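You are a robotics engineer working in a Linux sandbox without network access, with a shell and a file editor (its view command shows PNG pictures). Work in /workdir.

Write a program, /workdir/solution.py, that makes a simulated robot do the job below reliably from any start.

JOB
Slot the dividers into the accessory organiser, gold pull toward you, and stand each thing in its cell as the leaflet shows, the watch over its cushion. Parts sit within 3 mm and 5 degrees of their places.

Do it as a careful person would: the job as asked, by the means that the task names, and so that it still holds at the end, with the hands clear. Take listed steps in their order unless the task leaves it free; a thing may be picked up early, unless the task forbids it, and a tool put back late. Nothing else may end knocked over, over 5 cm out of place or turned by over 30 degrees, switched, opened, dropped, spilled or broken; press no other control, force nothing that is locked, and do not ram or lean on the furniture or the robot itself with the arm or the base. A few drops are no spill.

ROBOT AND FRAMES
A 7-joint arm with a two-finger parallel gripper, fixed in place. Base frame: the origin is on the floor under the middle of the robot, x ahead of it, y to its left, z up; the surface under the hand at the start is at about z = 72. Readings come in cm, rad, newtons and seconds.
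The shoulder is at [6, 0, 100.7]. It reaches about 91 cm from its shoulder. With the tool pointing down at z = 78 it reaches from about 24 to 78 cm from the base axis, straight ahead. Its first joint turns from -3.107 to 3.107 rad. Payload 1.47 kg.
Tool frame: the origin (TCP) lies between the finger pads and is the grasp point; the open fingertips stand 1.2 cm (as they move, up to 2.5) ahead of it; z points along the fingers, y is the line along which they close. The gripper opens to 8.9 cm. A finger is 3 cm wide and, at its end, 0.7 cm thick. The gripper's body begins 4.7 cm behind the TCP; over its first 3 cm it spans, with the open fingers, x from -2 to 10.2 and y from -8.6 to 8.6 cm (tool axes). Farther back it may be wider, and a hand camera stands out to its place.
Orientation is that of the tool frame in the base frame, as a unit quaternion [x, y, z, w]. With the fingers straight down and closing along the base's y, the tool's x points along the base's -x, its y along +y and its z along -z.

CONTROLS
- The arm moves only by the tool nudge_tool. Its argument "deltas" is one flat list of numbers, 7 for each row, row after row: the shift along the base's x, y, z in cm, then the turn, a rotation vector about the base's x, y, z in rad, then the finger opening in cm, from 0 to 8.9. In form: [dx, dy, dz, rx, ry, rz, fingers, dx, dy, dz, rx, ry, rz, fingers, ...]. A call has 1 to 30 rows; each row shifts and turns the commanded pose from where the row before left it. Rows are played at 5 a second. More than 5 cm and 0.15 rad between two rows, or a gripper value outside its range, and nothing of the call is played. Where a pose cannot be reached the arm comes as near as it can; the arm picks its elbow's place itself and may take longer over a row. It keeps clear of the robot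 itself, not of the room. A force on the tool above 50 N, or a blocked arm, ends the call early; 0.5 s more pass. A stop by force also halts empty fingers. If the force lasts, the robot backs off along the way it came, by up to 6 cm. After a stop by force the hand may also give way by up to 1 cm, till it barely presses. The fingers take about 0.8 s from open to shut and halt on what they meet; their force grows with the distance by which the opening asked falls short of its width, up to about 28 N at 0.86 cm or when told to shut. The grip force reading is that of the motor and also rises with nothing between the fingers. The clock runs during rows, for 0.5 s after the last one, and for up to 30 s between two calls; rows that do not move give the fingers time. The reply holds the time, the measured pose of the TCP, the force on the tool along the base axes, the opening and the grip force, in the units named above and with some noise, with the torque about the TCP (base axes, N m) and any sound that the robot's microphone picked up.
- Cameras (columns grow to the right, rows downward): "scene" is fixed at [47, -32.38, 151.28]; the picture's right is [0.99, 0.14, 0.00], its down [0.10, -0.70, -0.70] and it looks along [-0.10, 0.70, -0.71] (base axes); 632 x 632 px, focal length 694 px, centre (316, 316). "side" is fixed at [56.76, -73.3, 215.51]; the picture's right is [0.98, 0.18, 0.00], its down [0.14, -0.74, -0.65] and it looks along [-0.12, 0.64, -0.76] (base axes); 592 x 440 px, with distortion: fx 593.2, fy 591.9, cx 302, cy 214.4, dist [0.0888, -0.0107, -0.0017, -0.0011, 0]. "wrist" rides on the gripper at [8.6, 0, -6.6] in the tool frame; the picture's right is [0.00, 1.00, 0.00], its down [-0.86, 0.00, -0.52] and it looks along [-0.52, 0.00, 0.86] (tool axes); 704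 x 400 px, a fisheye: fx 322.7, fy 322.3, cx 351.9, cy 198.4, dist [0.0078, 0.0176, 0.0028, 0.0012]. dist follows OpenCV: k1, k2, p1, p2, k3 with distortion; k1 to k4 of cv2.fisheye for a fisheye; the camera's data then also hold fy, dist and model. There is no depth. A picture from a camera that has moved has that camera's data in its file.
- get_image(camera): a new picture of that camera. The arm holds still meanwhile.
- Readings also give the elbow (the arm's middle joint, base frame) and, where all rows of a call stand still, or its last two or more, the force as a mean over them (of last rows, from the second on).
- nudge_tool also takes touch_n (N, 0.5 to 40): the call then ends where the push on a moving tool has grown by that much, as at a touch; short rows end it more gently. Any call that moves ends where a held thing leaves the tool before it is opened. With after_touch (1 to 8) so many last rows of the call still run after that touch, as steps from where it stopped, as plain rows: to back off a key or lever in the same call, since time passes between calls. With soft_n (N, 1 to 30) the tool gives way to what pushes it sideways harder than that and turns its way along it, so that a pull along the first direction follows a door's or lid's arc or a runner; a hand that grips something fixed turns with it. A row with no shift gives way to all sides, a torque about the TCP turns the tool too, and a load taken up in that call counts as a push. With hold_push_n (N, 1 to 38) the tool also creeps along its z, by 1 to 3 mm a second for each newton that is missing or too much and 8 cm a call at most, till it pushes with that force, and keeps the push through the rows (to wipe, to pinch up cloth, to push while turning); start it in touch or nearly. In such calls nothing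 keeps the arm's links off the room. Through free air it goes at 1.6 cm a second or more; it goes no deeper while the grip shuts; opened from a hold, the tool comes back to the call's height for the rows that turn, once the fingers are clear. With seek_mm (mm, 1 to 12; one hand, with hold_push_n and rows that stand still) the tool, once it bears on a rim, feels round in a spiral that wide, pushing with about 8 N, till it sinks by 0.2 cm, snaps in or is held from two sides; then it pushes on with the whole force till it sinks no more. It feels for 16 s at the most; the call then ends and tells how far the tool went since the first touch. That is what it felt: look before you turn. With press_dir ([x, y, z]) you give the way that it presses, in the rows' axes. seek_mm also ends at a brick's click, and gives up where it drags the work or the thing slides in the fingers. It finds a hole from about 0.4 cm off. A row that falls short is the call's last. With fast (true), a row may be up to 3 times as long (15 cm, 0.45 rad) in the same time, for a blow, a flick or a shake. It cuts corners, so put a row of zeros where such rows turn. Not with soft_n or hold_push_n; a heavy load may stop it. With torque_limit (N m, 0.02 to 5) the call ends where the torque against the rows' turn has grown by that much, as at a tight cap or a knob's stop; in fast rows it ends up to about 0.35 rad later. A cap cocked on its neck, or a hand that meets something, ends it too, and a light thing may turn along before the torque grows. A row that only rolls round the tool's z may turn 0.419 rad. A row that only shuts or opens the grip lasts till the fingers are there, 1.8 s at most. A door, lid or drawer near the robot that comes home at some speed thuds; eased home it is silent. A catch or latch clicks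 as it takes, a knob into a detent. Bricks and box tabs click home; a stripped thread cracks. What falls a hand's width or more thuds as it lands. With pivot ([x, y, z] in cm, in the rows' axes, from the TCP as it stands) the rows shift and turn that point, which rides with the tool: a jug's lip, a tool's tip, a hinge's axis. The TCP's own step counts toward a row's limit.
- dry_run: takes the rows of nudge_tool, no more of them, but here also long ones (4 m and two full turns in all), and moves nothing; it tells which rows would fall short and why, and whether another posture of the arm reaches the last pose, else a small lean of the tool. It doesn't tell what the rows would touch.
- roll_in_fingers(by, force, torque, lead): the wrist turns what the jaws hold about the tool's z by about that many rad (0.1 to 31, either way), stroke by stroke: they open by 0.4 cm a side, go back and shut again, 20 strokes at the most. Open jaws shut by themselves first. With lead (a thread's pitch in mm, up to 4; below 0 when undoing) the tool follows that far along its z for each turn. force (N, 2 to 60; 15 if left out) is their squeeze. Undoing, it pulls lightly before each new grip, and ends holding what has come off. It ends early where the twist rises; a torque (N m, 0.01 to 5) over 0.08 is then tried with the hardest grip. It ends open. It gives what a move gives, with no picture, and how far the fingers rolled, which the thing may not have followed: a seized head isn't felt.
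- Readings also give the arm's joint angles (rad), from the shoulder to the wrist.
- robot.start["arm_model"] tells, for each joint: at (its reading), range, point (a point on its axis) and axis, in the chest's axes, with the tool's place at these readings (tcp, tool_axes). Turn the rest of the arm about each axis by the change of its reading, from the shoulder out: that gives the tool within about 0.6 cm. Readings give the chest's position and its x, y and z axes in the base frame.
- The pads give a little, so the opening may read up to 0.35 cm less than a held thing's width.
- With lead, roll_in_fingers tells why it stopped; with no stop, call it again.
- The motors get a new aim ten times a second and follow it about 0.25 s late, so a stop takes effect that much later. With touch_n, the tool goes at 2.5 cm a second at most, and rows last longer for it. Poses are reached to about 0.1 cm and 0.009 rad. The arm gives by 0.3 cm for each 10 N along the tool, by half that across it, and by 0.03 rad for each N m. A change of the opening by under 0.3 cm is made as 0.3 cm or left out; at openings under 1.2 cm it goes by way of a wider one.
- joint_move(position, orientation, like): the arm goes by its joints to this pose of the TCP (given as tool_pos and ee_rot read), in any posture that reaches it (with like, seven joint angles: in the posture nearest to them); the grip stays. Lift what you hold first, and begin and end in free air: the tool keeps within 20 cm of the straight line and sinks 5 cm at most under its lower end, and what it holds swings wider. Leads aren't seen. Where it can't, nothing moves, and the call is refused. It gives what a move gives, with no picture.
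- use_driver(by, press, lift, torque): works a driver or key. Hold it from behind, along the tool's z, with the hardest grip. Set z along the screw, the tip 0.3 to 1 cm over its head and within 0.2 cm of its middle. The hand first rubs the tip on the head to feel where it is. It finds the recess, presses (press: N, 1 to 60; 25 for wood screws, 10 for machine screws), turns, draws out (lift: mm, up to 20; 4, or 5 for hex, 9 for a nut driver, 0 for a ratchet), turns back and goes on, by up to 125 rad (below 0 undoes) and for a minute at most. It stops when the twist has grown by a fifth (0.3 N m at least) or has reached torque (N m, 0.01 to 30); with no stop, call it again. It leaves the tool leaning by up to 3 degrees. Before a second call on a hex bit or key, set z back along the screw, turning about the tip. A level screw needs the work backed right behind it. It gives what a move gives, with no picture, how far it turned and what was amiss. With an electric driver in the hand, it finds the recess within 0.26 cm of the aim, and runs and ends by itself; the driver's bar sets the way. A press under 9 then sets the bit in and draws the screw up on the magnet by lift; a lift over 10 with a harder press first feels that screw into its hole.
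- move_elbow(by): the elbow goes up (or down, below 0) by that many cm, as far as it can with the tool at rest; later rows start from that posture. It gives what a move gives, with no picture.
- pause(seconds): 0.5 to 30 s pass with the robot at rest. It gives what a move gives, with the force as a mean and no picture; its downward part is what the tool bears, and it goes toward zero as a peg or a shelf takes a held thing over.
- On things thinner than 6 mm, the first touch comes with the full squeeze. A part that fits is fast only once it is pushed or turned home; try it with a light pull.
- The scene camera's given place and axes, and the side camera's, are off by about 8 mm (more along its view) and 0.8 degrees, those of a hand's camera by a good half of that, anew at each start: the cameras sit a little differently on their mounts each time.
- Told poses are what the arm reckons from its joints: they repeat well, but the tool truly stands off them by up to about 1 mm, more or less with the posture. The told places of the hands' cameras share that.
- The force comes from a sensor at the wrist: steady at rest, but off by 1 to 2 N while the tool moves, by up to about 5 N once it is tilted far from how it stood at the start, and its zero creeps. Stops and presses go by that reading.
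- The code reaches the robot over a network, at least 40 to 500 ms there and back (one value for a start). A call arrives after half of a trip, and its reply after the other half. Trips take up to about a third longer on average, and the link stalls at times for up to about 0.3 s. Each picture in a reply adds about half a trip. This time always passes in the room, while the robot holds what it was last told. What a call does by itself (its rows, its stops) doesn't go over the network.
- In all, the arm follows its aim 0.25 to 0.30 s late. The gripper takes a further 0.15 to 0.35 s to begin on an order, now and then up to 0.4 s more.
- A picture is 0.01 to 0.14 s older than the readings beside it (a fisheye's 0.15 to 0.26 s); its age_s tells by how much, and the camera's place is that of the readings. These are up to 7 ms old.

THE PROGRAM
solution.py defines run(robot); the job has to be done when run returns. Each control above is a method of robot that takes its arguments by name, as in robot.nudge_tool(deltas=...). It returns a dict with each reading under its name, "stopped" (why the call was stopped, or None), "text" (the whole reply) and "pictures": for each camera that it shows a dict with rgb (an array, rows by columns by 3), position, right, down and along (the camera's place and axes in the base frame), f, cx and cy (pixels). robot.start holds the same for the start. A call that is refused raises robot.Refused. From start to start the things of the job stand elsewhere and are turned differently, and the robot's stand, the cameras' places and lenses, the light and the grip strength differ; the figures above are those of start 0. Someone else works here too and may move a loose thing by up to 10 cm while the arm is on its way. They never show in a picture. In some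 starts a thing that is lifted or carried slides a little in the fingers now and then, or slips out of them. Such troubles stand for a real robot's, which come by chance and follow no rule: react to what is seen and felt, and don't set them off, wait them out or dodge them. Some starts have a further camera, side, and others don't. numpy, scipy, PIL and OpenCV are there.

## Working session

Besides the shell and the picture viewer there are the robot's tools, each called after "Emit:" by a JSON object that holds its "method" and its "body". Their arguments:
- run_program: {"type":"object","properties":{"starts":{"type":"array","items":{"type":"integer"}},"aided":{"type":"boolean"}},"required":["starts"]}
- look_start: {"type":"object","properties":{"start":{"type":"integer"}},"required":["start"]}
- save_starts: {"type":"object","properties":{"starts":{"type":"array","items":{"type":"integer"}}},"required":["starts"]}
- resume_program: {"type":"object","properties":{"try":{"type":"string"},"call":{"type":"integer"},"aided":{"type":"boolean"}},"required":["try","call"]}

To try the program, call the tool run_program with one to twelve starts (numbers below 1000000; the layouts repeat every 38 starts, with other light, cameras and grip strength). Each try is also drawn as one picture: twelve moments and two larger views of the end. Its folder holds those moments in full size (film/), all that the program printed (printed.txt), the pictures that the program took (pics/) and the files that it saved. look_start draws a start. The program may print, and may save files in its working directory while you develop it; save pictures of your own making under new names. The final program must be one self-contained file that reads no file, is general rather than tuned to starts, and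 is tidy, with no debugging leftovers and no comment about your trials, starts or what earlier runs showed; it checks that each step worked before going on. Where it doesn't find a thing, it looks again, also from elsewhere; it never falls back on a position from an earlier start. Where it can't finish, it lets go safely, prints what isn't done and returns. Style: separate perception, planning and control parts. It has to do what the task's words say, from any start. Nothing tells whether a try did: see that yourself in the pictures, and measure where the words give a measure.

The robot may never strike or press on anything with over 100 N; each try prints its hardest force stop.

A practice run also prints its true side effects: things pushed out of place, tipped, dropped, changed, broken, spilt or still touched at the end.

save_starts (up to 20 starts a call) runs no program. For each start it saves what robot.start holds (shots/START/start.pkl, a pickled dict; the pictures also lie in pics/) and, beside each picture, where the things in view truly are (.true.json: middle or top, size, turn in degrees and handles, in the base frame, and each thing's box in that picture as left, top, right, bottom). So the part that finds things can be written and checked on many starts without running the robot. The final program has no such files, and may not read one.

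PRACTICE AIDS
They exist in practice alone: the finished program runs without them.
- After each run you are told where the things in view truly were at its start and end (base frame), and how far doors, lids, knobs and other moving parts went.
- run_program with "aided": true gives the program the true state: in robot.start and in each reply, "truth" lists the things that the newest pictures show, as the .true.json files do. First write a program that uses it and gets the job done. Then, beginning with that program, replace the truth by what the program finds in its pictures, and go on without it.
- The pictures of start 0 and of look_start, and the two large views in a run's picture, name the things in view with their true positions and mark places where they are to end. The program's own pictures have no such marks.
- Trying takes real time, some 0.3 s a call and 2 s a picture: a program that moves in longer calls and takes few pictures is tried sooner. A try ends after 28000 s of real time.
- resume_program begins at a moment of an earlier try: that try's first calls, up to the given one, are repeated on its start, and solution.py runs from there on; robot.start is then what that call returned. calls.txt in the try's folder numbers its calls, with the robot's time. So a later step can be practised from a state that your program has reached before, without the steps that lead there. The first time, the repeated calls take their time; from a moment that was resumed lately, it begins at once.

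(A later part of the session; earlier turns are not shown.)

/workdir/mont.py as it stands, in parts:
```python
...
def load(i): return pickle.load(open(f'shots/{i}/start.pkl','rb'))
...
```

View /workdir/tmp/a.png

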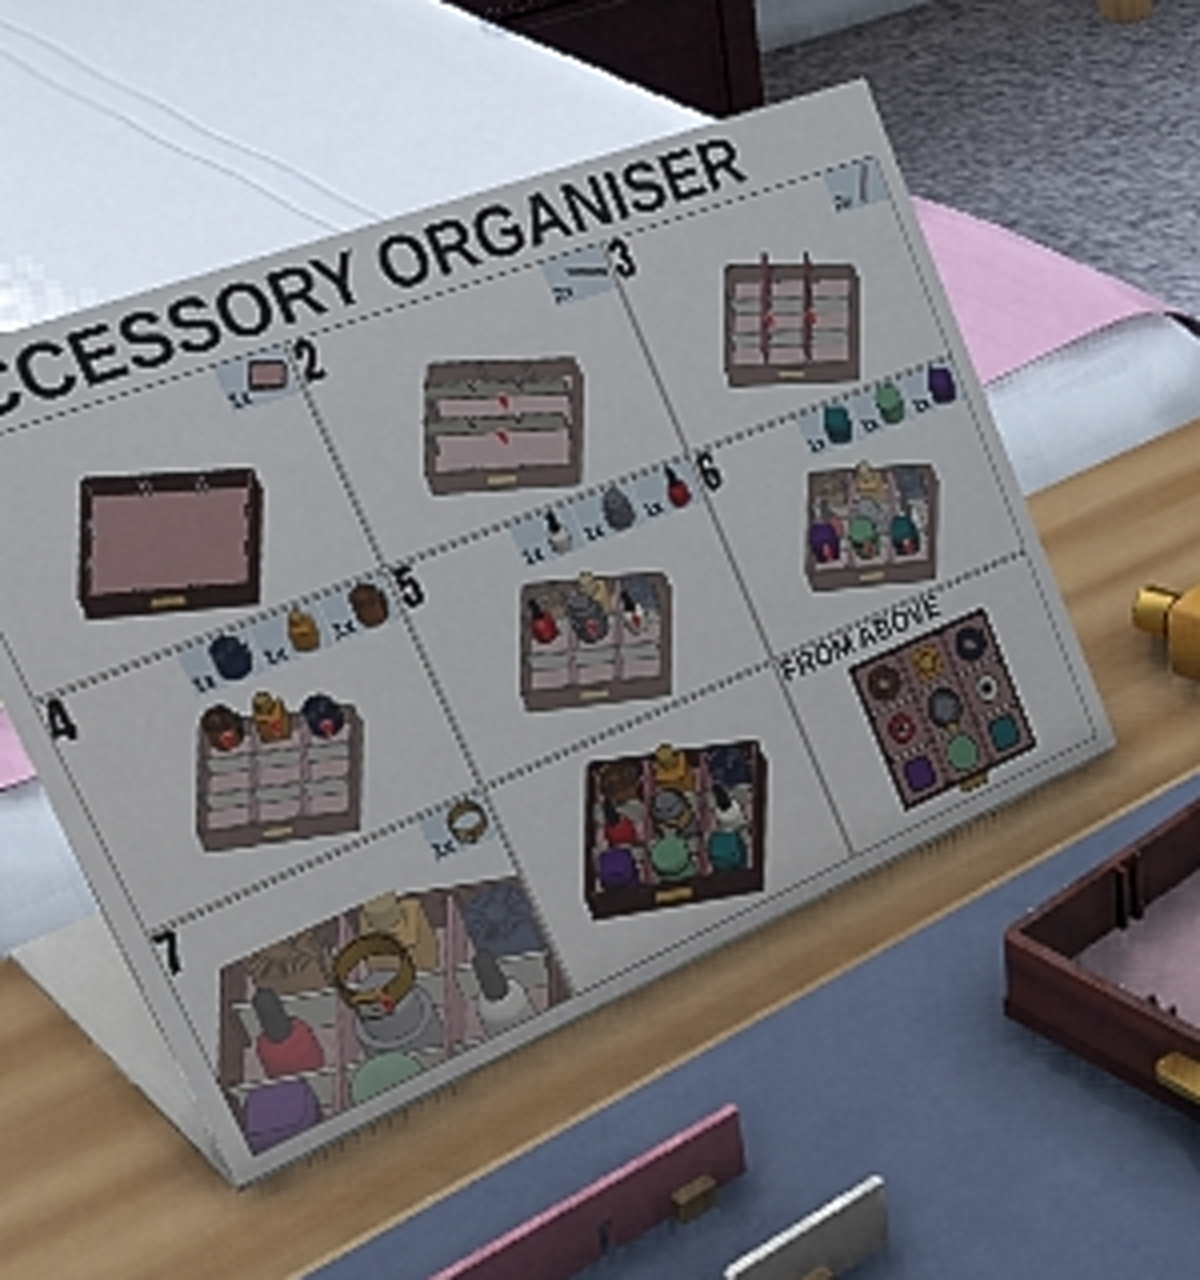

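```bash
cd /workdir; cat > tr.py <<'E'
import json,glob,numpy as np,os
def truth(i):
    out={}
    for c in ('scene','side','wrist'):
        f=f'shots/{i}/pics/000_{c}.true.json'
        if not os.path.exists(f): continue
        for t in json.load(open(f))['things']:
            out[(t['name'],tuple(t['centre']))]=t
    return list(out.values())
if __name__=='__main__':
  for i in range(40):
    T=truth(i)
    if not T: continue
    D=[t for t in T if 'divider' in t['name']]
    o=[t for t in T if t['name']=='accessory organiser'][0]
    B=[t for t in T if t['name']=='blue felt board']
    yaw=D[0]['yaw']
    a=np.radians(yaw); R=np.array([[np.cos(a),np.sin(a)],[-np.sin(a),np.cos(a)]])
    dm=np.mean([d['centre'][:2] for d in D],0)
    c=dm+R.T@np.array([28,-0.0])
    rel=lambda t:np.round(R@(np.array(t['centre'][:2])-c),1)
    print(i,len(T),'yaw',[d['yaw'] for d in D],rel(B[0]) if B else None,'robot',np.round(R@-c,1),'tray',rel(o),o['centre'][2],(o['yaw']-yaw+180)%360-180,o['tilt'],[(t['name'].split()[0],t['tilt']) for t in T if t['tilt']>2], set(t['name'] for t in T)-set(t['name'] for t in truth(0)))
E
python3 tr.py
```

```text
0 16 yaw [-45.0, -45.0, -45.0, -45.0] [0.  0.3] robot [ 10.  -55.2] tray [-2.8  8.1] 75.0 89.0 0 [('purple', 18), ('green', 21), ('teal', 12)] set()
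1 16 yaw [-45.0, -45.0, -45.0, -45.0] [-0.1  0.2] robot [ 10.  -50.3] tray [-1.8 -9.3] 74.9 179.0 1 [('teal', 15)] set()
2 16 yaw [-45.0, -45.0, -45.0, -45.0] [0.  0.3] robot [ 10.  -50.2] tray [0.1 0.6] 75.0 0.0 0 [] set()
3 16 yaw [-45.0, -45.0, -45.0, -45.0] [0.  0.3] robot [ 15.  -50.2] tray [2.5 0.1] 75.0 -87.0 0 [] set()
4 15 yaw [-45.0, -45.0, -45.0, -45.0] None robot [ 15.  -50.2] tray [ 3.  -0.6] 75.0 -85.0 0 [('amber', 90), ('purple', 16)] set()
5 16 yaw [-45.0, -45.0, -45.0, -45.0] [0.  0.3] robot [ 10.  -60.2] tray [-3.1  7.1] 75.0 -167.0 0 [('teal', 16)] set()
6 15 yaw [-89.0, -89.0, -89.0, -89.0] None robot [ 14.3 -46.3] tray [ 1.  -3.5] 75.0 -15.0 0 [('coiled', 14), ('coiled', 16), ('green', 17)] set()
7 16 yaw [-45.0, -45.0, -45.0, -45.0] [0.  0.3] robot [ 15.  -50.2] tray [-4.1  2.1] 75.0 98.0 0 [('coiled', 12), ('teal', 90)] set()
8 16 yaw [-90.0, -90.0, -90.0, -90.0] [0.  0.2] robot [ 14.9 -45.2] tray [-2.  -0.7] 75.0 108.0 0 [('red', 94), ('watch', 13)] set()
9 16 yaw [-90.0, -90.0, -90.0, -90.0] [0.  0.2] robot [  5.  -45.2] tray [-1.8  1.6] 75.0 92.0 0 [] set()
10 16 yaw [-89.0, -89.0, -89.0, -89.0] [0.  0.3] robot [ 14.8 -46.4] tray [-2.8 -0.1] 75.0 112.0 0 [('teal', 12)] set()
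11 15 yaw [-91.0, -91.0, -91.0, -91.0] None robot [  0.6 -46.1] tray [2.4 4.6] 75.0 72.0 0 [('coiled', 14), ('amber', 90), ('green', 16)] set()
12 16 yaw [-45.0, -45.0, -45.0, -45.0] [-0.   0.2] robot [ 15.5 -51.1] tray [-1.2  2.9] 75.0 86.0 0 [('coiled', 15), ('watch', 12)] set()
13 16 yaw [-90.0, -90.0, -90.0, -90.0] [0.  0.2] robot [ 16.4 -47.2] tray [-2.1  0.8] 75.0 111.0 0 [('coiled', 14), ('gold', 12)] set()
14 16 yaw [-45.0, -45.0, -45.0, -45.0] [0.1 0.2] robot [  5.  -50.3] tray [0.  0.6] 75.0 0.0 0 [('watch', 16), ('white', 94)] set()
15 16 yaw [-45.0, -45.0, -45.0, -45.0] [0.1 0.2] robot [ 19.9 -55.2] tray [-3.1  2.3] 75.0 164.0 0 [('coiled', 14)] set()
16 16 yaw [-90.0, -90.0, -90.0, -90.0] [0.  0.2] robot [ 20.  -45.2] tray [-3.6  0. ] 75.0 168.0 0 [('coiled', 15), ('watch', 17), ('purple', 20)] set()
17 16 yaw [-90.0, -90.0, -90.0, -90.0] [0.  0.2] robot [  5.  -45.2] tray [-0.9 -3.9] 75.0 137.0 0 [('coiled', 15), ('purple', 24)] set()
18 16 yaw [-90.0, -90.0, -90.0, -90.0] [0.  0.2] robot [  5.  -45.2] tray [-3.5 -1.1] 75.0 -5.0 0 [('amber', 90)] set()
19 16 yaw [-45.0, -45.0, -45.0, -45.0] [0.  0.3] robot [  6.8 -59.9] tray [4.3 5.9] 75.0 -87.0 0 [('white', 94)] set()
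20 16 yaw [-88.0, -88.0, -88.0, -88.0] [-0.   0.1] robot [  8.8 -45.4] tray [1.2 3.1] 75.0 79.0 0 [('coiled', 14)] set()
21 15 yaw [-46.0, -46.0, -46.0, -46.0] None robot [  6.4 -55. ] tray [ 0.3 -7.3] 75.0 0.0 0 [] set()
22 15 yaw [-45.0, -45.0, -45.0, -45.0] None robot [  7.3 -53.3] tray [-5.  1.] 75.0 86.0 0 [('watch', 18), ('purple', 15)] set()
23 16 yaw [-45.0, -45.0, -45.0, -45.0] [0.  0.3] robot [  0.  -60.2] tray [-1.5 -2.6] 75.0 105.0 0 [] set()
24 16 yaw [-90.0, -90.0, -90.0, -90.0] [0.  0.2] robot [  5.  -45.2] tray [ 4.1 -3.3] 75.0 -89.0 0 [('teal', 18)] set()
25 16 yaw [-44.0, -44.0, -44.0, -44.0] [0.1 0.1] robot [  6.  -48.8] tray [-0.   0.5] 75.0 0.0 0 [('coiled', 14)] set()
26 16 yaw [-90.0, -90.0, -90.0, -90.0] [0.  0.2] robot [  5.  -45.2] tray [-5.   2.3] 75.0 92.0 0 [] set()
27 16 yaw [-90.0, -90.0, -90.0, -90.0] [0.  0.2] robot [ 15.  -45.2] tray [3.5 2.4] 75.0 102.0 0 [('coiled', 16), ('watch', 12), ('gold', 18)] set()
28 16 yaw [-45.0, -45.0, -45.0, -45.0] [-0.   0.1] robot [ 15.3 -58.8] tray [-3.1  5.7] 75.0 -6.0 0 [('teal', 16)] set()
29 16 yaw [-90.0, -90.0, -90.0, -90.0] [0.  0.2] robot [ -0.  -45.2] tray [ 0.7 -3.1] 75.0 21.0 0 [('amber', 64), ('gold', 14)] set()
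30 16 yaw [-45.0, -45.0, -45.0, -45.0] [0.  0.3] robot [ 10.  -55.2] tray [-2.  -3.4] 75.0 96.0 0 [('teal', 10)] set()
31 16 yaw [-90.0, -90.0, -90.0, -90.0] [0.  0.2] robot [  5.  -45.2] tray [-1.4 -7.5] 75.0 -15.0 0 [('watch', 22)] set()
32 16 yaw [-45.0, -45.0, -45.0, -45.0] [0.  0.1] robot [  8.8 -54.7] tray [-3.5  0.3] 75.0 102.0 0 [('red', 94), ('purple', 16), ('green', 15)] set()
33 16 yaw [-45.0, -45.0, -45.0, -45.0] [0.  0.3] robot [ 10.  -50.2] tray [-2.8 -0.3] 75.0 10.0 0 [] set()
34 15 yaw [-45.0, -45.0, -45.0, -45.0] None robot [ 10.  -50.2] tray [-0.6  6.5] 75.0 110.0 0 [('white', 94), ('teal', 16)] set()
35 16 yaw [-90.0, -90.0, -90.0, -90.0] [0.  0.2] robot [ -0.  -45.2] tray [1.4 7.2] 75.0 88.0 0 [('coiled', 13), ('green', 14)] set()
36 15 yaw [-45.0, -45.0, -45.0, -45.0] None robot [ 20.  -55.2] tray [0.  0.6] 75.0 0.0 0 [('coiled', 17)] set()
37 16 yaw [-46.0, -46.0, -46.0, -46.0] [0.  0.3] robot [  2.6 -55.9] tray [-0.3 -8.5] 75.0 8.0 0 [('watch', 13)] set()
38 16 yaw [-45.0, -45.0, -45.0, -45.0] [0.  0.3] robot [ 10.  -55.2] tray [-2.8  8.1] 75.0 89.0 0 [('purple', 18), ('green', 21), ('teal', 12)] set()
39 15 yaw [-45.0, -45.0, -45.0, -45.0] None robot [ 10.  -50.2] tray [-1.7 -9.2] 74.9 179.0 1 [('teal', 15)] set()
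```

```bash
cd /workdir; cat > geo.py <<'E'
import numpy as np,cv2,pickle
def load(i): return pickle.load(open(f'shots/{i}/start.pkl','rb'))
def ray(p,uv):
    K=np.array([[p['f'],0,p['cx']],[0,p.get('fy',p['f']),p['cy']],[0,0,1]])
    uv=np.array(uv,float).reshape(-1,1,2)
    if p.get('model')=='fisheye': n=cv2.fisheye.undistortPoints(uv,K,np.array(p['dist']))
    else: n=cv2.undistortPoints(uv,K,np.array(p.get('dist',[0,0,0,0,0]),float))
    n=n.reshape(-1,2)
    d=n[:,:1]*p['right']+n[:,1:]*p['down']+p['along']
    return d/np.linalg.norm(d,axis=1,keepdims=True)
def hit(p,uv,z):
    d=ray(p,uv); return p['position']+d*((z-p['position'][2])/d[:,2:])
def tri(obs):
    A=np.zeros((3,3));b=np.zeros(3)
    for p,uv in obs:
        d=ray(p,uv)[0];M=np.eye(3)-np.outer(d,d);A+=M;b+=M@p['position']
    return np.linalg.solve(A,b)
E
python3 - <<'E'
from geo import *
s=load(0);p=s['pictures']['scene'];q=s['pictures']['side']
a=np.radians(-45);R=np.array([[np.cos(a),np.sin(a),0],[-np.sin(a),np.cos(a),0],[0,0,1]]);c=np.array([32.2,46.3,0])
for uv in [(487,316),(320,196),(560,272)]: print(hit(p,uv,72),R@(hit(p,uv,72)[0]-c))
for u,v in [((388,41),(345,80)),((588,141),(446,135))]:
    x=tri([(p,u),(q,v)]);print(x,R@(x-c))
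for uv in [(84,208),(232,152),(582,433),(401,577)]: print(R@(hit(p,uv,72.9)[0]-c))
for uv in [(14,158),(262,73),(435,631)]: print(R@(hit(p,uv,72)[0]-c))
ims=[]
for i in [0,2,3,5,9,10,12,13,14,15,17,19]:
    p=load(i)['pictures']['scene']
    from tr import truth
    b=[t for t in truth(i) if t['name']=='blue felt board'][0]
    a=np.radians(b['yaw']);R=np.array([[np.cos(a),np.sin(a),0],[-np.sin(a),np.cos(a),0],[0,0,1]]);c=np.array(b['centre'][:2]+[0])
    u,v=np.meshgrid(np.linspace(-20,20,480),np.linspace(31,-1,384))
    P=np.stack([u,19+v*0.42,72+v*0.906],-1)@R+c-p['position']
    z=P@p['along'];x=P@p['right']/z*p['f']+p['cx'];y=P@p['down']/z*p['f']+p['cy']
    ims.append(cv2.remap(p['rgb'],x.astype('f4'),y.astype('f4'),cv2.INTER_CUBIC)[:,:,::-1])
cv2.imwrite('tmp/a.png',np.vstack([np.hstack(ims[k:k+4]) for k in (0,4,8)]))
E
```

```text
[[62.93201948 49.44072536 72.        ]] [19.50999118 23.95164757 72.        ]
[[31.72843198 78.11382389 72.        ]] [-22.82921956  22.16232166  72.        ]
[[75.64322813 62.05107649 72.        ]] [19.58130821 41.8566942  72.        ]
[ 42.29340488  79.17107069 102.8527617 ] [-16.10624195  30.38047203 102.8527617 ]
[75.27609171 70.10577643 93.03831166] [13.62617061 47.2926225  93.03831166]
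[-45.32290263 -16.52210488  72.9       ]
[-45.20189973  16.08899638  72.9       ]
[43.46642416 16.97866658 72.9       ]
[ 43.80918343 -16.24148546  72.9       ]
[-71.64458525 -20.77065963  72.        ]
[-72.64666781  41.73717518  72.        ]
[ 50.42053081 -16.98726843  72.        ]
```

View /workdir/tmp/a.png

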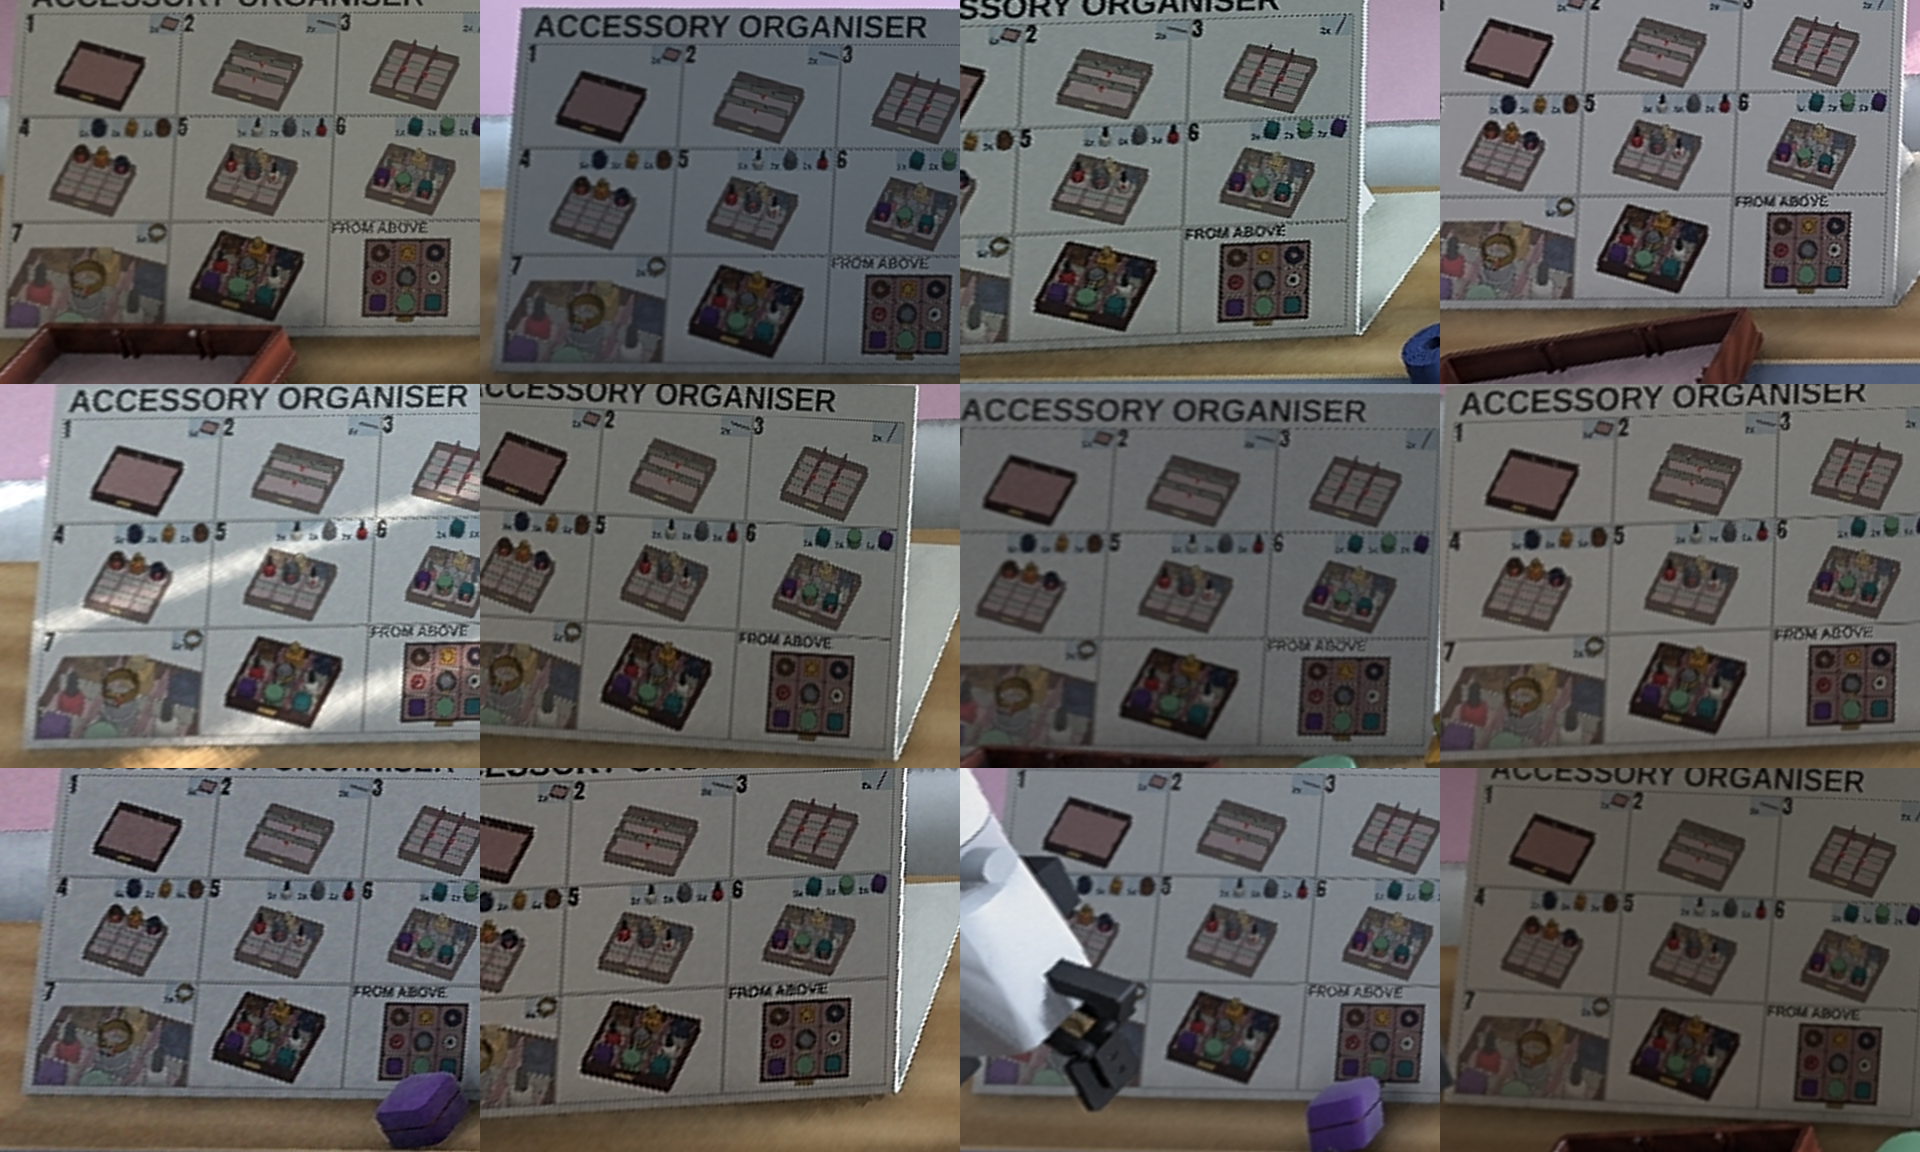

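```bash
cd /workdir; cat > xlib.py <<'E'
import numpy as np, pickle, cv2
from scipy.spatial.transform import Rotation as Rot
def rz(a): return Rot.from_rotvec([0,0,a]).as_matrix()
def down(psi): return rz(psi)@np.diag([1.,-1,-1])
CAM=np.array([8.6,0,-6.6])
class Arm:
    def __init__(s,robot):
        s.r=robot; s.last=robot.start; s.grip=8.9; s.sync(); s.shots=[]
    def sync(s):
        s.p=np.array(s.last['tool_pos']); s.R=Rot.from_quat(s.last['ee_rot']).as_matrix()
    def yaw(s): return np.arctan2(s.R[1,0],s.R[0,0])
    def go(s,p,R=None,grip=None,step=4.0,**kw):
        R=s.R if R is None else R
        if grip is not None: s.grip=grip
        p=np.array(p,float)
        j=s.last['joint angles']
        y0=s.yaw(); y1=np.arctan2(R[1,0],R[0,0])
        b=lambda q:np.arctan2(q[1],q[0]-6)
        w=lambda a:(a+np.pi)%(2*np.pi)-np.pi
        j7=w(b(p)-y1); j70=j[6]+w(w(b(s.p)-y0)-j[6])
        dy=(b(p)-j7)-(b(s.p)-j70)
        R0=rz(-y0)@s.R; R1=rz(-y1)@R; t=Rot.from_matrix(R1@R0.T).as_rotvec()
        n=int(max(1,np.ceil(np.linalg.norm(p-s.p)/step),np.ceil(np.hypot(dy,np.linalg.norm(t))/0.14)))
        rows=[];Rp=s.R
        for k in range(1,n+1):
            Rk=rz(y0+dy*k/n)@Rot.from_rotvec(t*k/n).as_matrix()@R0
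            rows.append(list((p-s.p)/n)+list(Rot.from_matrix(Rk@Rp.T).as_rotvec())+[s.grip]);Rp=Rk
        for k in range(0,n,30):
            s.last=s.r.nudge_tool(deltas=[float(x) for r in rows[k:k+30] for x in r],**kw)
            if s.last['stopped']:
                print('STOP',s.last['stopped']); s.sync(); return s.last
        s.p=p;s.R=R
        return s.last
    def err(s):
        return np.round(np.array(s.last['tool_pos'])-s.p,2),np.round((Rot.from_quat(s.last['ee_rot'])*Rot.from_matrix(s.R).inv()).as_rotvec(),3)
    def shot(s,tag,cam='wrist'):
        r=s.r.get_image(camera=cam); s.shots.append((tag,r)); s.last=r
        print(tag,r['time'],s.err(),r['joint angles'],r['contact_force'])
        return r
    def save(s,name='shots.pkl'): pickle.dump(s.shots,open(name,'wb'))
E
cat > x1.py <<'E'
def run(robot):
    A=Arm(robot)
    T=robot.start['truth']; print(type(T), T if not isinstance(T,list) else T[:2])
    if isinstance(T,dict): T=T['things']
    b=[t for t in T if t['name']=='blue felt board'][0]
    a=np.radians(b['yaw']); B=rz(a); c=np.array(b['centre'][:2]+[0])
    W=lambda x,y,z:c+B@np.array([x,y,z])
    r=A.go(A.p+[0,0,1]); print(r['text'],list(r.keys()),list(r['pictures'].keys()))
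    for k,(x,y,z,psi) in enumerate([(-25,0,100,0),(-10,-5,100,0),(10,-5,100,0),(25,0,100,0),(35,0,100,90),(20,-5,100,90),(0,-5,100,90),(-20,-5,100,90)]):
        A.go(W(x,y,z),down(a+np.radians(psi))); A.shot(f'survey{k}')
    A.go(W(0,0,100),down(a+np.radians(0)))
    for k,(x,y,z) in enumerate([(-10,8,92),(0,8,92),(12,8,92),(12,12,86),(0,12,86),(-12,12,86)]):
        R=rz(a+np.radians(-70))@Rot.from_rotvec([0,np.radians(25),0]).as_matrix()@down(0)
        A.go(W(x,y,z),R); A.shot(f'leaf{k}')
    A.go(W(0,0,95),down(a))
    for t in T:
        if t['name'] in('blue felt board',): continue
        p=np.array(t['centre']); p[2]=85
        A.go([p[0],p[1],90],down(a+np.radians(20)))
        A.go(p,down(a+np.radians(20)));A.shot(t['name'])
        A.go([p[0],p[1],90])
    A.save()
E
cat xlib.py x1.py > solution.py
```

```text
(no output)
```

Emit:
{"method": "run_program", "body": {"starts": [2], "aided": true}}

```text
start 2: the program crashed; ended at 8 s after 3 calls; force stops 0; side effects: none; picture: runs/005_start2/film.png
truly, at the start (base frame, cm): accessory organiser middle [28.9, 43.0, 75.0], turned -45.0 degrees; long divider middle [1.7, 55.5, 74.4], turned -45.0 degrees; short divider middle [6.3, 60.1, 74.4], turned -45.0 degrees; long divider middle [10.9, 64.7, 74.4], turned -45.0 degrees; short divider middle [15.5, 69.3, 74.4], turned -45.0 degrees; coiled tan belt middle [47.9, 17.5, 74.9], turned 150.0 degrees; amber scent bottle middle [59.3, 30.5, 76.5], turned -55.0 degrees; coiled navy belt middle [51.8, 34.9, 74.9], turned 113.0 degrees; red nail varnish middle [32.6, 12.4, 75.6], turned -133.0 degrees; watch cushion middle [39.2, 31.4, 75.9], turned -36.0 degrees; white nail varnish middle [65.5, 25.5, 76.5], turned -90.0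 degrees; purple ring case middle [64.1, 16.7, 75.2], turned 162.0 degrees; green balm pot middle [56.6, 19.6, 75.2], turned 71.0 degrees; teal ring case middle [66.6, 40.1, 74.3], turned -83.0 degrees; gold bangle watch middle [44.5, 3.4, 73.8], turned 94.0 degrees; blue felt board middle [28.6, 42.8, 73.0], turned -45.0 degrees
truly, at the end (base frame, cm): accessory organiser middle [28.9, 43.0, 75.0], turned -45.0 degrees; long divider middle [1.7, 55.5, 74.4], turned -45.0 degrees; short divider middle [6.3, 60.1, 74.4], turned -45.0 degrees; long divider middle [10.9, 64.7, 74.4], turned -45.0 degrees; short divider middle [15.5, 69.3, 74.4], turned -45.0 degrees; coiled tan belt middle [47.9, 17.5, 74.9], turned 150.0 degrees; amber scent bottle middle [59.3, 30.5, 76.5], turned -55.0 degrees; coiled navy belt middle [51.8, 34.9, 74.9], turned 113.0 degrees; red nail varnish middle [32.6, 12.4, 75.6], turned -133.0 degrees; watch cushion middle [39.2, 31.4, 75.9], turned -36.0 degrees; white nail varnish middle [65.5, 25.5, 76.5], turned -90.0 degrees; purple ring case middle [64.1, 16.7, 75.2], turned 162.0 degrees; green balm pot middle [56.6, 19.6, 75.2], turned 71.0 degrees; teal ring case middle [66.6, 40.1, 74.3], turned -83.0 degrees; gold bangle watch middle [44.5, 3.4, 73.8], turned 94.0 degrees; blue felt board middle [28.6, 42.8, 73.0], turned -45.0 degrees
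<class 'list'> [{'name': 'accessory organiser', 'centre': [28.9, 43.0, 75.0], 'size': [21.8, 20.7, 4.3], 'yaw': -45.0, 'tilt': 0, 'foot_top_z': [72.9, 77.2]}, {'name': 'long divider', 'centre': [1.7, 55.5, 74.4], 'size': [20.4, 0.4, 3.0], 'yaw': -45.0, 'tilt': 0, 'foot_top_z': [72.9, 75.9]}]
time: 0.9
tool_pos: [28.21, 35.2, 98.91]
ee_rot: [0.0, 1.0, 0.0, 0.0]
contact_force: [-0.1, 0.2, 0.1]
moment: [-0.03, -0.02, 0.01]
width: 8.88
finger_force: 0.0
joint angles: [1.004, -0.192, 0.005, 2.182, 0.002, 1.15, -2.135]
elbow: [5.79, -0.31, 130.5]
joints allow a turn about the tool's z of: [5.236, -0.873]
chest position: [0.0, -0.0, 100.71]
chest axes: [[1.0, 0.0, 0.0], [0.0, 1.0, 0.0], [0.0, 0.0, 1.0]] ['stopped', 'text', 'time', 'tool_pos', 'ee_rot', 'contact_force', 'moment', 'width', 'finger_force', 'joint angles', 'elbow', "joints allow a turn about the tool's z of", 'chest position', 'chest axes', 'truth', 'pictures'] []
Traceback (most recent call last):
  File "solution.py", line 50, in run
    A.go(W(x,y,z),down(a+np.radians(psi))); A.shot(f'survey{k}')
                                            ~~~~~~^^^^^^^^^^^^^^
  File "solution.py", line 38, in shot
    print(tag,r['time'],s.err(),r['joint angles'],r['contact_force'])
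              ~^^^^^^^^
KeyError: 'time'
```

```bash
cd /workdir; python3 - <<'E'
s=open('xlib.py').read()
s=s.replace("""        r=s.r.get_image(camera=cam); s.shots.append((tag,r)); s.last=r
""","""        s.last=s.r.pause(seconds=0.5)
        g=s.r.get_image(camera=cam)
        if not s.shots: print(g['text'],list(g))
        r=dict(s.last); r['pictures']=g['pictures']; r['truth']=g.get('truth'); s.shots.append((tag,r))
""")
open('xlib.py','w').write(s)
E
cat xlib.py x1.py > solution.py
```

```text
(no output)
```

Emit:
{"method": "run_program", "body": {"starts": [2], "aided": true}}

```text
start 2: the program ran to its end; ended at 170 s after 123 calls; force stops 0; side effects: none; picture: runs/006_start2/film.png
truly, at the start (base frame, cm): accessory organiser middle [28.9, 43.0, 75.0], turned -45.0 degrees; long divider middle [1.7, 55.5, 74.4], turned -45.0 degrees; short divider middle [6.3, 60.1, 74.4], turned -45.0 degrees; long divider middle [10.9, 64.7, 74.4], turned -45.0 degrees; short divider middle [15.5, 69.3, 74.4], turned -45.0 degrees; coiled tan belt middle [47.9, 17.5, 74.9], turned 150.0 degrees; amber scent bottle middle [59.3, 30.5, 76.5], turned -55.0 degrees; coiled navy belt middle [51.8, 34.9, 74.9], turned 113.0 degrees; red nail varnish middle [32.6, 12.4, 75.6], turned -133.0 degrees; watch cushion middle [39.2, 31.4, 75.9], turned -36.0 degrees; white nail varnish middle [65.5, 25.5, 76.5], turned -90.0 degrees; purple ring case middle [64.1, 16.7, 75.2], turned 162.0 degrees; green balm pot middle [56.6, 19.6, 75.2], turned 71.0 degrees; teal ring case middle [66.6, 40.1, 74.3], turned -83.0 degrees; gold bangle watch middle [44.5, 3.4, 73.8], turned 94.0 degrees; blue felt board middle [28.6, 42.8, 73.0], turned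 -45.0 degrees
truly, at the end (base frame, cm): accessory organiser middle [28.9, 43.0, 75.0], turned -45.0 degrees; long divider middle [1.7, 55.5, 74.4], turned -45.0 degrees; short divider middle [6.3, 60.1, 74.4], turned -45.0 degrees; long divider middle [10.9, 64.7, 74.4], turned -45.0 degrees; short divider middle [15.5, 69.3, 74.4], turned -45.0 degrees; coiled tan belt middle [47.9, 17.5, 74.9], turned 150.0 degrees; amber scent bottle middle [59.3, 30.5, 76.5], turned -55.0 degrees; coiled navy belt middle [51.8, 34.9, 74.9], turned 113.0 degrees; red nail varnish middle [32.6, 12.4, 75.6], turned -133.0 degrees; watch cushion middle [39.2, 31.4, 75.9], turned -36.0 degrees; white nail varnish middle [65.5, 25.5, 76.5], turned -90.0 degrees; purple ring case middle [64.1, 16.7, 75.2], turned 162.0 degrees; green balm pot middle [56.6, 19.6, 75.2], turned 71.0 degrees; teal ring case middle [66.6, 40.1, 74.3], turned -83.0 degrees; gold bangle watch middle [44.5, 3.4, 73.8], turned 94.0 degrees
1, -0.2]
leaf5 77.6 (array([ 4.09, -5.15, -0.19]), array([-1.000e-03, -1.200e-02,  2.938e+00])) [1.07, 1.246, 0.084, 0.368, 0.0, 1.951, 0.182] [0.5, 0.5, -0.3]
accessory organiser 84.5 (array([ 4.16, -5.2 , -0.24]), array([-1.114,  0.52 ,  2.673])) [1.154, 0.353, 0.155, 2.093, -0.944, 1.227, -0.593] [-0.3, -1.3, 0.6]
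long divider 90.6 (array([ 4.08, -5.19, -0.21]), array([-1.117,  0.52 ,  2.672])) [1.609, 0.771, 0.328, 1.417, -0.717, 1.744, -0.389] [-0.3, -1.2, 0.6]
short divider 95.8 (array([ 4.12, -5.22, -0.22]), array([-1.117,  0.52 ,  2.672])) [1.585, 0.895, 0.283, 1.199, -0.778, 1.77, -0.518] [-0.2, -1.3, 0.6]
long divider 100.9 (array([ 4.11, -5.17, -0.18]), array([-1.114,  0.52 ,  2.673])) [1.588, 1.091, 0.225, 0.848, -0.827, 1.829, -0.688] [-0.3, -1.5, 0.5]
short divider 106.5 (array([ 1.31, -8.05, -0.24]), array([-1.114,  0.52 ,  2.673])) [1.637, 1.229, 0.079, 0.6, -0.749, 1.857, -0.813] [-0.1, -1.1, 0.6]
coiled tan belt 114.6 (array([ 1.15, -8.08, -0.24]), array([-1.114,  0.52 ,  2.673])) [0.714, 0.007, -0.279, 2.576, -1.588, 0.677, -0.663] [-0.3, -1.2, 0.5]
amber scent bottle 120.2 (array([ 1.2 , -8.06, -0.22]), array([-1.117,  0.52 ,  2.672])) [0.822, 0.447, -0.262, 2.005, -1.22, 0.703, -0.901] [-0.2, -1.5, 0.6]
coiled navy belt 125.4 (array([ 1.18, -8.05, -0.19]), array([-1.114,  0.52 ,  2.673])) [0.922, 0.361, -0.162, 2.108, -1.182, 0.846, -0.803] [-0.1, -1.5, 0.5]
red nail varnish 131.7 (array([ 1.19, -8.03, -0.26]), array([-1.117,  0.52 ,  2.672])) [0.82, -0.641, -0.257, 3.126, -1.471, 0.908, -0.745] [-0.3, -1.2, 0.5]
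watch cushion 139.1 (array([ 1.23, -8.01, -0.19]), array([-1.114,  0.52 ,  2.673])) [0.991, 0.077, -0.037, 2.482, -1.175, 0.955, -0.627] [-0.3, -1.2, 0.5]
white nail varnish 145.3 (array([ 1.28, -8.  , -0.16]), array([-1.117,  0.52 ,  2.672])) [0.689, 0.531, -0.3, 1.894, -1.234, 0.583, -0.995] [-0.3, -1.4, 0.6]
purple ring case 150.6 (array([ 1.25, -8.  , -0.13]), array([-1.117,  0.52 ,  2.672])) [0.595, 0.422, -0.374, 2.059, -1.454, 0.456, -0.895] [-0.3, -1.2, 0.4]
green balm pot 155.8 (array([ 1.2 , -8.03, -0.21]), array([-1.117,  0.52 ,  2.672])) [0.672, 0.253, -0.298, 2.278, -1.504, 0.59, -0.771] [-0.2, -1.5, 0.6]
teal ring case 161.7 (array([ 1.28, -7.99, -0.17]), array([-1.114,  0.52 ,  2.673])) [0.789, 0.775, -0.168, 1.475, -0.995, 0.846, -1.126] [-0.1, -1.3, 0.6]
gold bangle watch 168.5 (array([ 1.23, -8.05, -0.23]), array([-1.117,  0.52 ,  2.672])) [0.55, -0.216, -0.59, 2.777, -2.079, 0.538, -0.625] [-0.2, -1.2, 0.6]
```

```bash
cd /workdir; head -40 runs/006_start2/printed.txt; ls runs/006_start2 runs/006_start2/pics | head -30; head -30 runs/006_start2/calls.txt | cut -c1-200
```

```text
<class 'list'> [{'name': 'accessory organiser', 'centre': [28.9, 43.0, 75.0], 'size': [21.8, 20.7, 4.3], 'yaw': -45.0, 'tilt': 0, 'foot_top_z': [72.9, 77.2]}, {'name': 'long divider', 'centre': [1.7, 55.5, 74.4], 'size': [20.4, 0.4, 3.0], 'yaw': -45.0, 'tilt': 0, 'foot_top_z': [72.9, 75.9]}]
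time: 0.9
tool_pos: [28.21, 35.19, 98.92]
ee_rot: [0.0, 1.0, 0.0, 0.0]
contact_force: [-0.1, 0.2, -0.1]
moment: [-0.03, -0.02, 0.01]
width: 8.88
finger_force: 0.0
joint angles: [1.004, -0.192, 0.005, 2.182, 0.002, 1.152, -2.135]
elbow: [5.79, -0.31, 130.5]
joints allow a turn about the tool's z of: [5.236, -0.873]
chest position: [0.0, -0.0, 100.71]
chest axes: [[1.0, 0.0, 0.0], [0.0, 1.0, 0.0], [0.0, 0.0, 1.0]] ['stopped', 'text', 'time', 'tool_pos', 'ee_rot', 'contact_force', 'moment', 'width', 'finger_force', 'joint angles', 'elbow', "joints allow a turn about the tool's z of", 'chest position', 'chest axes', 'truth', 'pictures'] []
taken ['stopped', 'text', 'taken', 'truth', 'pictures']
survey0 8.7 (array([-0.08, -0.02,  0.04]), array([ 0.001,  0.002, -0.   ])) [1.408, 0.471, 0.112, 1.316, -0.049, 1.356, 2.307] [0.1, 0.1, -0.3]
survey1 12.5 (array([-0.15,  0.04,  0.03]), array([ 0.001,  0.002, -0.   ])) [1.253, 0.01, 0.066, 1.932, 0.002, 1.199, 2.107] [0.2, 0.4, 0.0]
survey2 15.8 (array([-0.19,  0.01,  0.06]), array([ 0.001,  0.002, -0.   ])) [1.037, -0.208, -0.134, 2.162, -0.028, 1.187, 1.703] [0.0, 0.2, -0.1]
survey3 18.9 (array([-0.12,  0.05,  0.05]), array([ 0.001,  0.002, -0.   ])) [0.864, -0.003, -0.305, 1.948, 0.0, 1.199, 1.347] [-0.1, 0.2, 0.0]
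survey4 23.5 (array([-0.12,  0.05,  0.03]), array([ 0.002,  0.001, -0.006])) [0.684, 0.106, -0.335, 1.822, 0.038, 1.218, -0.443] [0.0, 0.2, -0.1]
survey5 26.6 (array([-0.17,  0.01,  0.06]), array([ 0.002,  0.001, -0.006])) [0.942, -0.209, -0.271, 2.159, -0.059, 1.187, -0.08] [0.1, 0.3, -0.2]
survey6 30.7 (array([-0.05, -0.1 ,  0.05]), array([0.   , 0.   , 0.002])) [1.1, -0.134, 0.017, 2.093, 0.003, 1.183, 0.33] [0.3, 0.3, -0.2]
survey7 34.0 (array([-0.04, -0.09,  0.  ]), array([0., 0., 0.])) [1.274, 0.206, 0.229, 1.696, -0.049, 1.244, 0.728] [0.1, 0.0, -0.1]
leaf0 48.6 (array([-0.21, -0.11, -0.1 ]), array([-0.002, -0.002, -0.002])) [0.747, 0.241, 0.475, 2.08, -0.33, 0.428, -2.817] [-0.4, -0.1, -0.2]
leaf1 60.7 (array([-0.13, -0.23, -0.15]), array([ 0.002, -0.   , -0.   ])) [1.391, 0.12, -0.351, 2.222, 0.213, 0.375, 2.878] [-0.2, -0.2, -0.3]
leaf2 63.8 (array([-0.14, -0.26, -0.15]), array([ 0.002, -0.   , -0.   ])) [1.204, 0.073, -0.398, 2.26, 0.408, 0.424, 2.48] [-0.3, 0.0, -0.2]
leaf3 66.7 (array([-0.09, -0.27, -0.15]), array([ 0.002, -0.   , -0.   ])) [1.183, 0.328, -0.368, 2.121, 0.703, 0.365, 2.248] [0.0, -0.1, -0.5]
leaf4 69.5 (array([-0.15, -0.26, -0.14]), array([ 0.002, -0.   , -0.   ])) [1.433, 0.374, -0.4, 2.087, 0.559, 0.309, 2.599] [-0.1, -0.1, -0.2]
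leaf5 77.6 (array([ 4.09, -5.15, -0.19]), array([-1.000e-03, -1.200e-02,  2.938e+00])) [1.07, 1.246, 0.084, 0.368, 0.0, 1.951, 0.182] [0.5, 0.5, -0.3]
accessory organiser 84.5 (array([ 4.16, -5.2 , -0.24]), array([-1.114,  0.52 ,  2.673])) [1.154, 0.353, 0.155, 2.093, -0.944, 1.227, -0.593] [-0.3, -1.3, 0.6]
long divider 90.6 (array([ 4.08, -5.19, -0.21]), array([-1.117,  0.52 ,  2.672])) [1.609, 0.771, 0.328, 1.417, -0.717, 1.744, -0.389] [-0.3, -1.2, 0.6]
short divider 95.8 (array([ 4.12, -5.22, -0.22]), array([-1.117,  0.52 ,  2.672])) [1.585, 0.895, 0.283, 1.199, -0.778, 1.77, -0.518] [-0.2, -1.3, 0.6]
long divider 100.9 (array([ 4.11, -5.17, -0.18]), array([-1.114,  0.52 ,  2.673])) [1.588, 1.091, 0.225, 0.848, -0.827, 1.829, -0.688] [-0.3, -1.5, 0.5]
short divider 106.5 (array([ 1.31, -8.05, -0.24]), array([-1.114,  0.52 ,  2.673])) [1.637, 1.229, 0.079, 0.6, -0.749, 1.857, -0.813] [-0.1, -1.1, 0.6]
coiled tan belt 114.6 (array([ 1.15, -8.08, -0.24]), array([-1.114,  0.52 ,  2.673])) [0.714, 0.007, -0.279, 2.576, -1.588, 0.677, -0.663] [-0.3, -1.2, 0.5]
amber scent bottle 120.2 (array([ 1.2 , -8.06, -0.22]), array([-1.117,  0.52 ,  2.672])) [0.822, 0.447, -0.262, 2.005, -1.22, 0.703, -0.901] [-0.2, -1.5, 0.6]
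coiled navy belt 125.4 (array([ 1.18, -8.05, -0.19]), array([-1.114,  0.52 ,  2.673])) [0.922, 0.361, -0.162, 2.108, -1.182, 0.846, -0.803] [-0.1, -1.5, 0.5]
red nail varnish 131.7 (array([ 1.19, -8.03, -0.26]), array([-1.117,  0.52 ,  2.672])) [0.82, -0.641, -0.257, 3.126, -1.471, 0.908, -0.745] [-0.3, -1.2, 0.5]
watch cushion 139.1 (array([ 1.23, -8.01, -0.19]), array([-1.114,  0.52 ,  2.673])) [0.991, 0.077, -0.037, 2.482, -1.175, 0.955, -0.627] [-0.3, -1.2, 0.5]
white nail varnish 145.3 (array([ 1.28, -8.  , -0.16]), array([-1.117,  0.52 ,  2.672])) [0.689, 0.531, -0.3, 1.894, -1.234, 0.583, -0.995] [-0.3, -1.4, 0.6]
purple ring case 150.6 (array([ 1.25, -8.  , -0.13]), array([-1.117,  0.52 ,  2.672])) [0.595, 0.422, -0.374, 2.059, -1.454, 0.456, -0.895] [-0.3, -1.2, 0.4]
runs/006_start2:
calls.txt
film
film.png
pics
printed.txt
shots.pkl
solution.py

runs/006_start2/pics:
000_scene.json
000_scene.png
000_side.json
000_side.png
000_wrist.json
000_wrist.png
005_wrist.json
005_wrist.png
009_wrist.json
009_wrist.png
012_wrist.json
012_wrist.png
016_wrist.json
016_wrist.png
020_wrist.json
020_wrist.png
023_wrist.json
023_wrist.png
027_wrist.json
027_wrist.png
1 0.9 s nudge_tool
2 7.4 s nudge_tool
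3 8.7 s pause
4 8.8 s get_image
5 11.3 s nudge_tool
6 12.5 s pause
7 12.7 s get_image
8 14.6 s nudge_tool
9 15.8 s pause
10 16.0 s get_image
11 17.7 s nudge_tool
12 18.9 s pause
13 19.1 s get_image
14 22.3 s nudge_tool
15 23.5 s pause
16 23.7 s get_image
17 25.4 s nudge_tool
18 26.6 s pause
19 26.8 s get_image
20 29.5 s nudge_tool
21 30.7 s pause
22 30.9 s get_image
23 32.8 s nudge_tool
24 34.0 s pause
25 34.2 s get_image
26 38.2 s nudge_tool
27 45.1 s nudge_tool
28 47.4 s nudge_tool
29 48.6 s pause
30 48.8 s get_image
```

```bash
cd /workdir; cat > sheet.py <<'E'
import pickle,sys,numpy as np,cv2
def sheet(ims,name,cols=2,scale=1.0,labels=None):
    out=[]
    for k,im in enumerate(ims):
        im=cv2.resize(im,None,fx=scale,fy=scale,interpolation=cv2.INTER_CUBIC) if scale!=1 else im.copy()
        if labels: cv2.putText(im,str(labels[k]),(5,18),0,0.55,(0,255,255),1,cv2.LINE_AA)
        out.append(im)
    while len(out)%cols: out.append(out[0]*0)
    cv2.imwrite(name,np.vstack([np.hstack(out[k:k+cols]) for k in range(0,len(out),cols)]))
if __name__=='__main__':
    S=pickle.load(open(sys.argv[1],'rb')); idx=eval(sys.argv[2])
    sheet([np.ascontiguousarray(list(S[i][1]['pictures'].values())[0]['rgb'][:,:,::-1]) for i in idx],sys.argv[5] if len(sys.argv)>5 else 'tmp/a.png',int(sys.argv[3]),float(sys.argv[4]),[f'{i} {S[i][0]}' for i in idx])
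E
python3 sheet.py runs/006_start2/shots.pkl "[0,2,4,6]" 2 1.3;python3 sheet.py runs/006_start2/shots.pkl "[8,10,11,12]" 2 1.3 tmp/b.png
```

```text
(no output)
```

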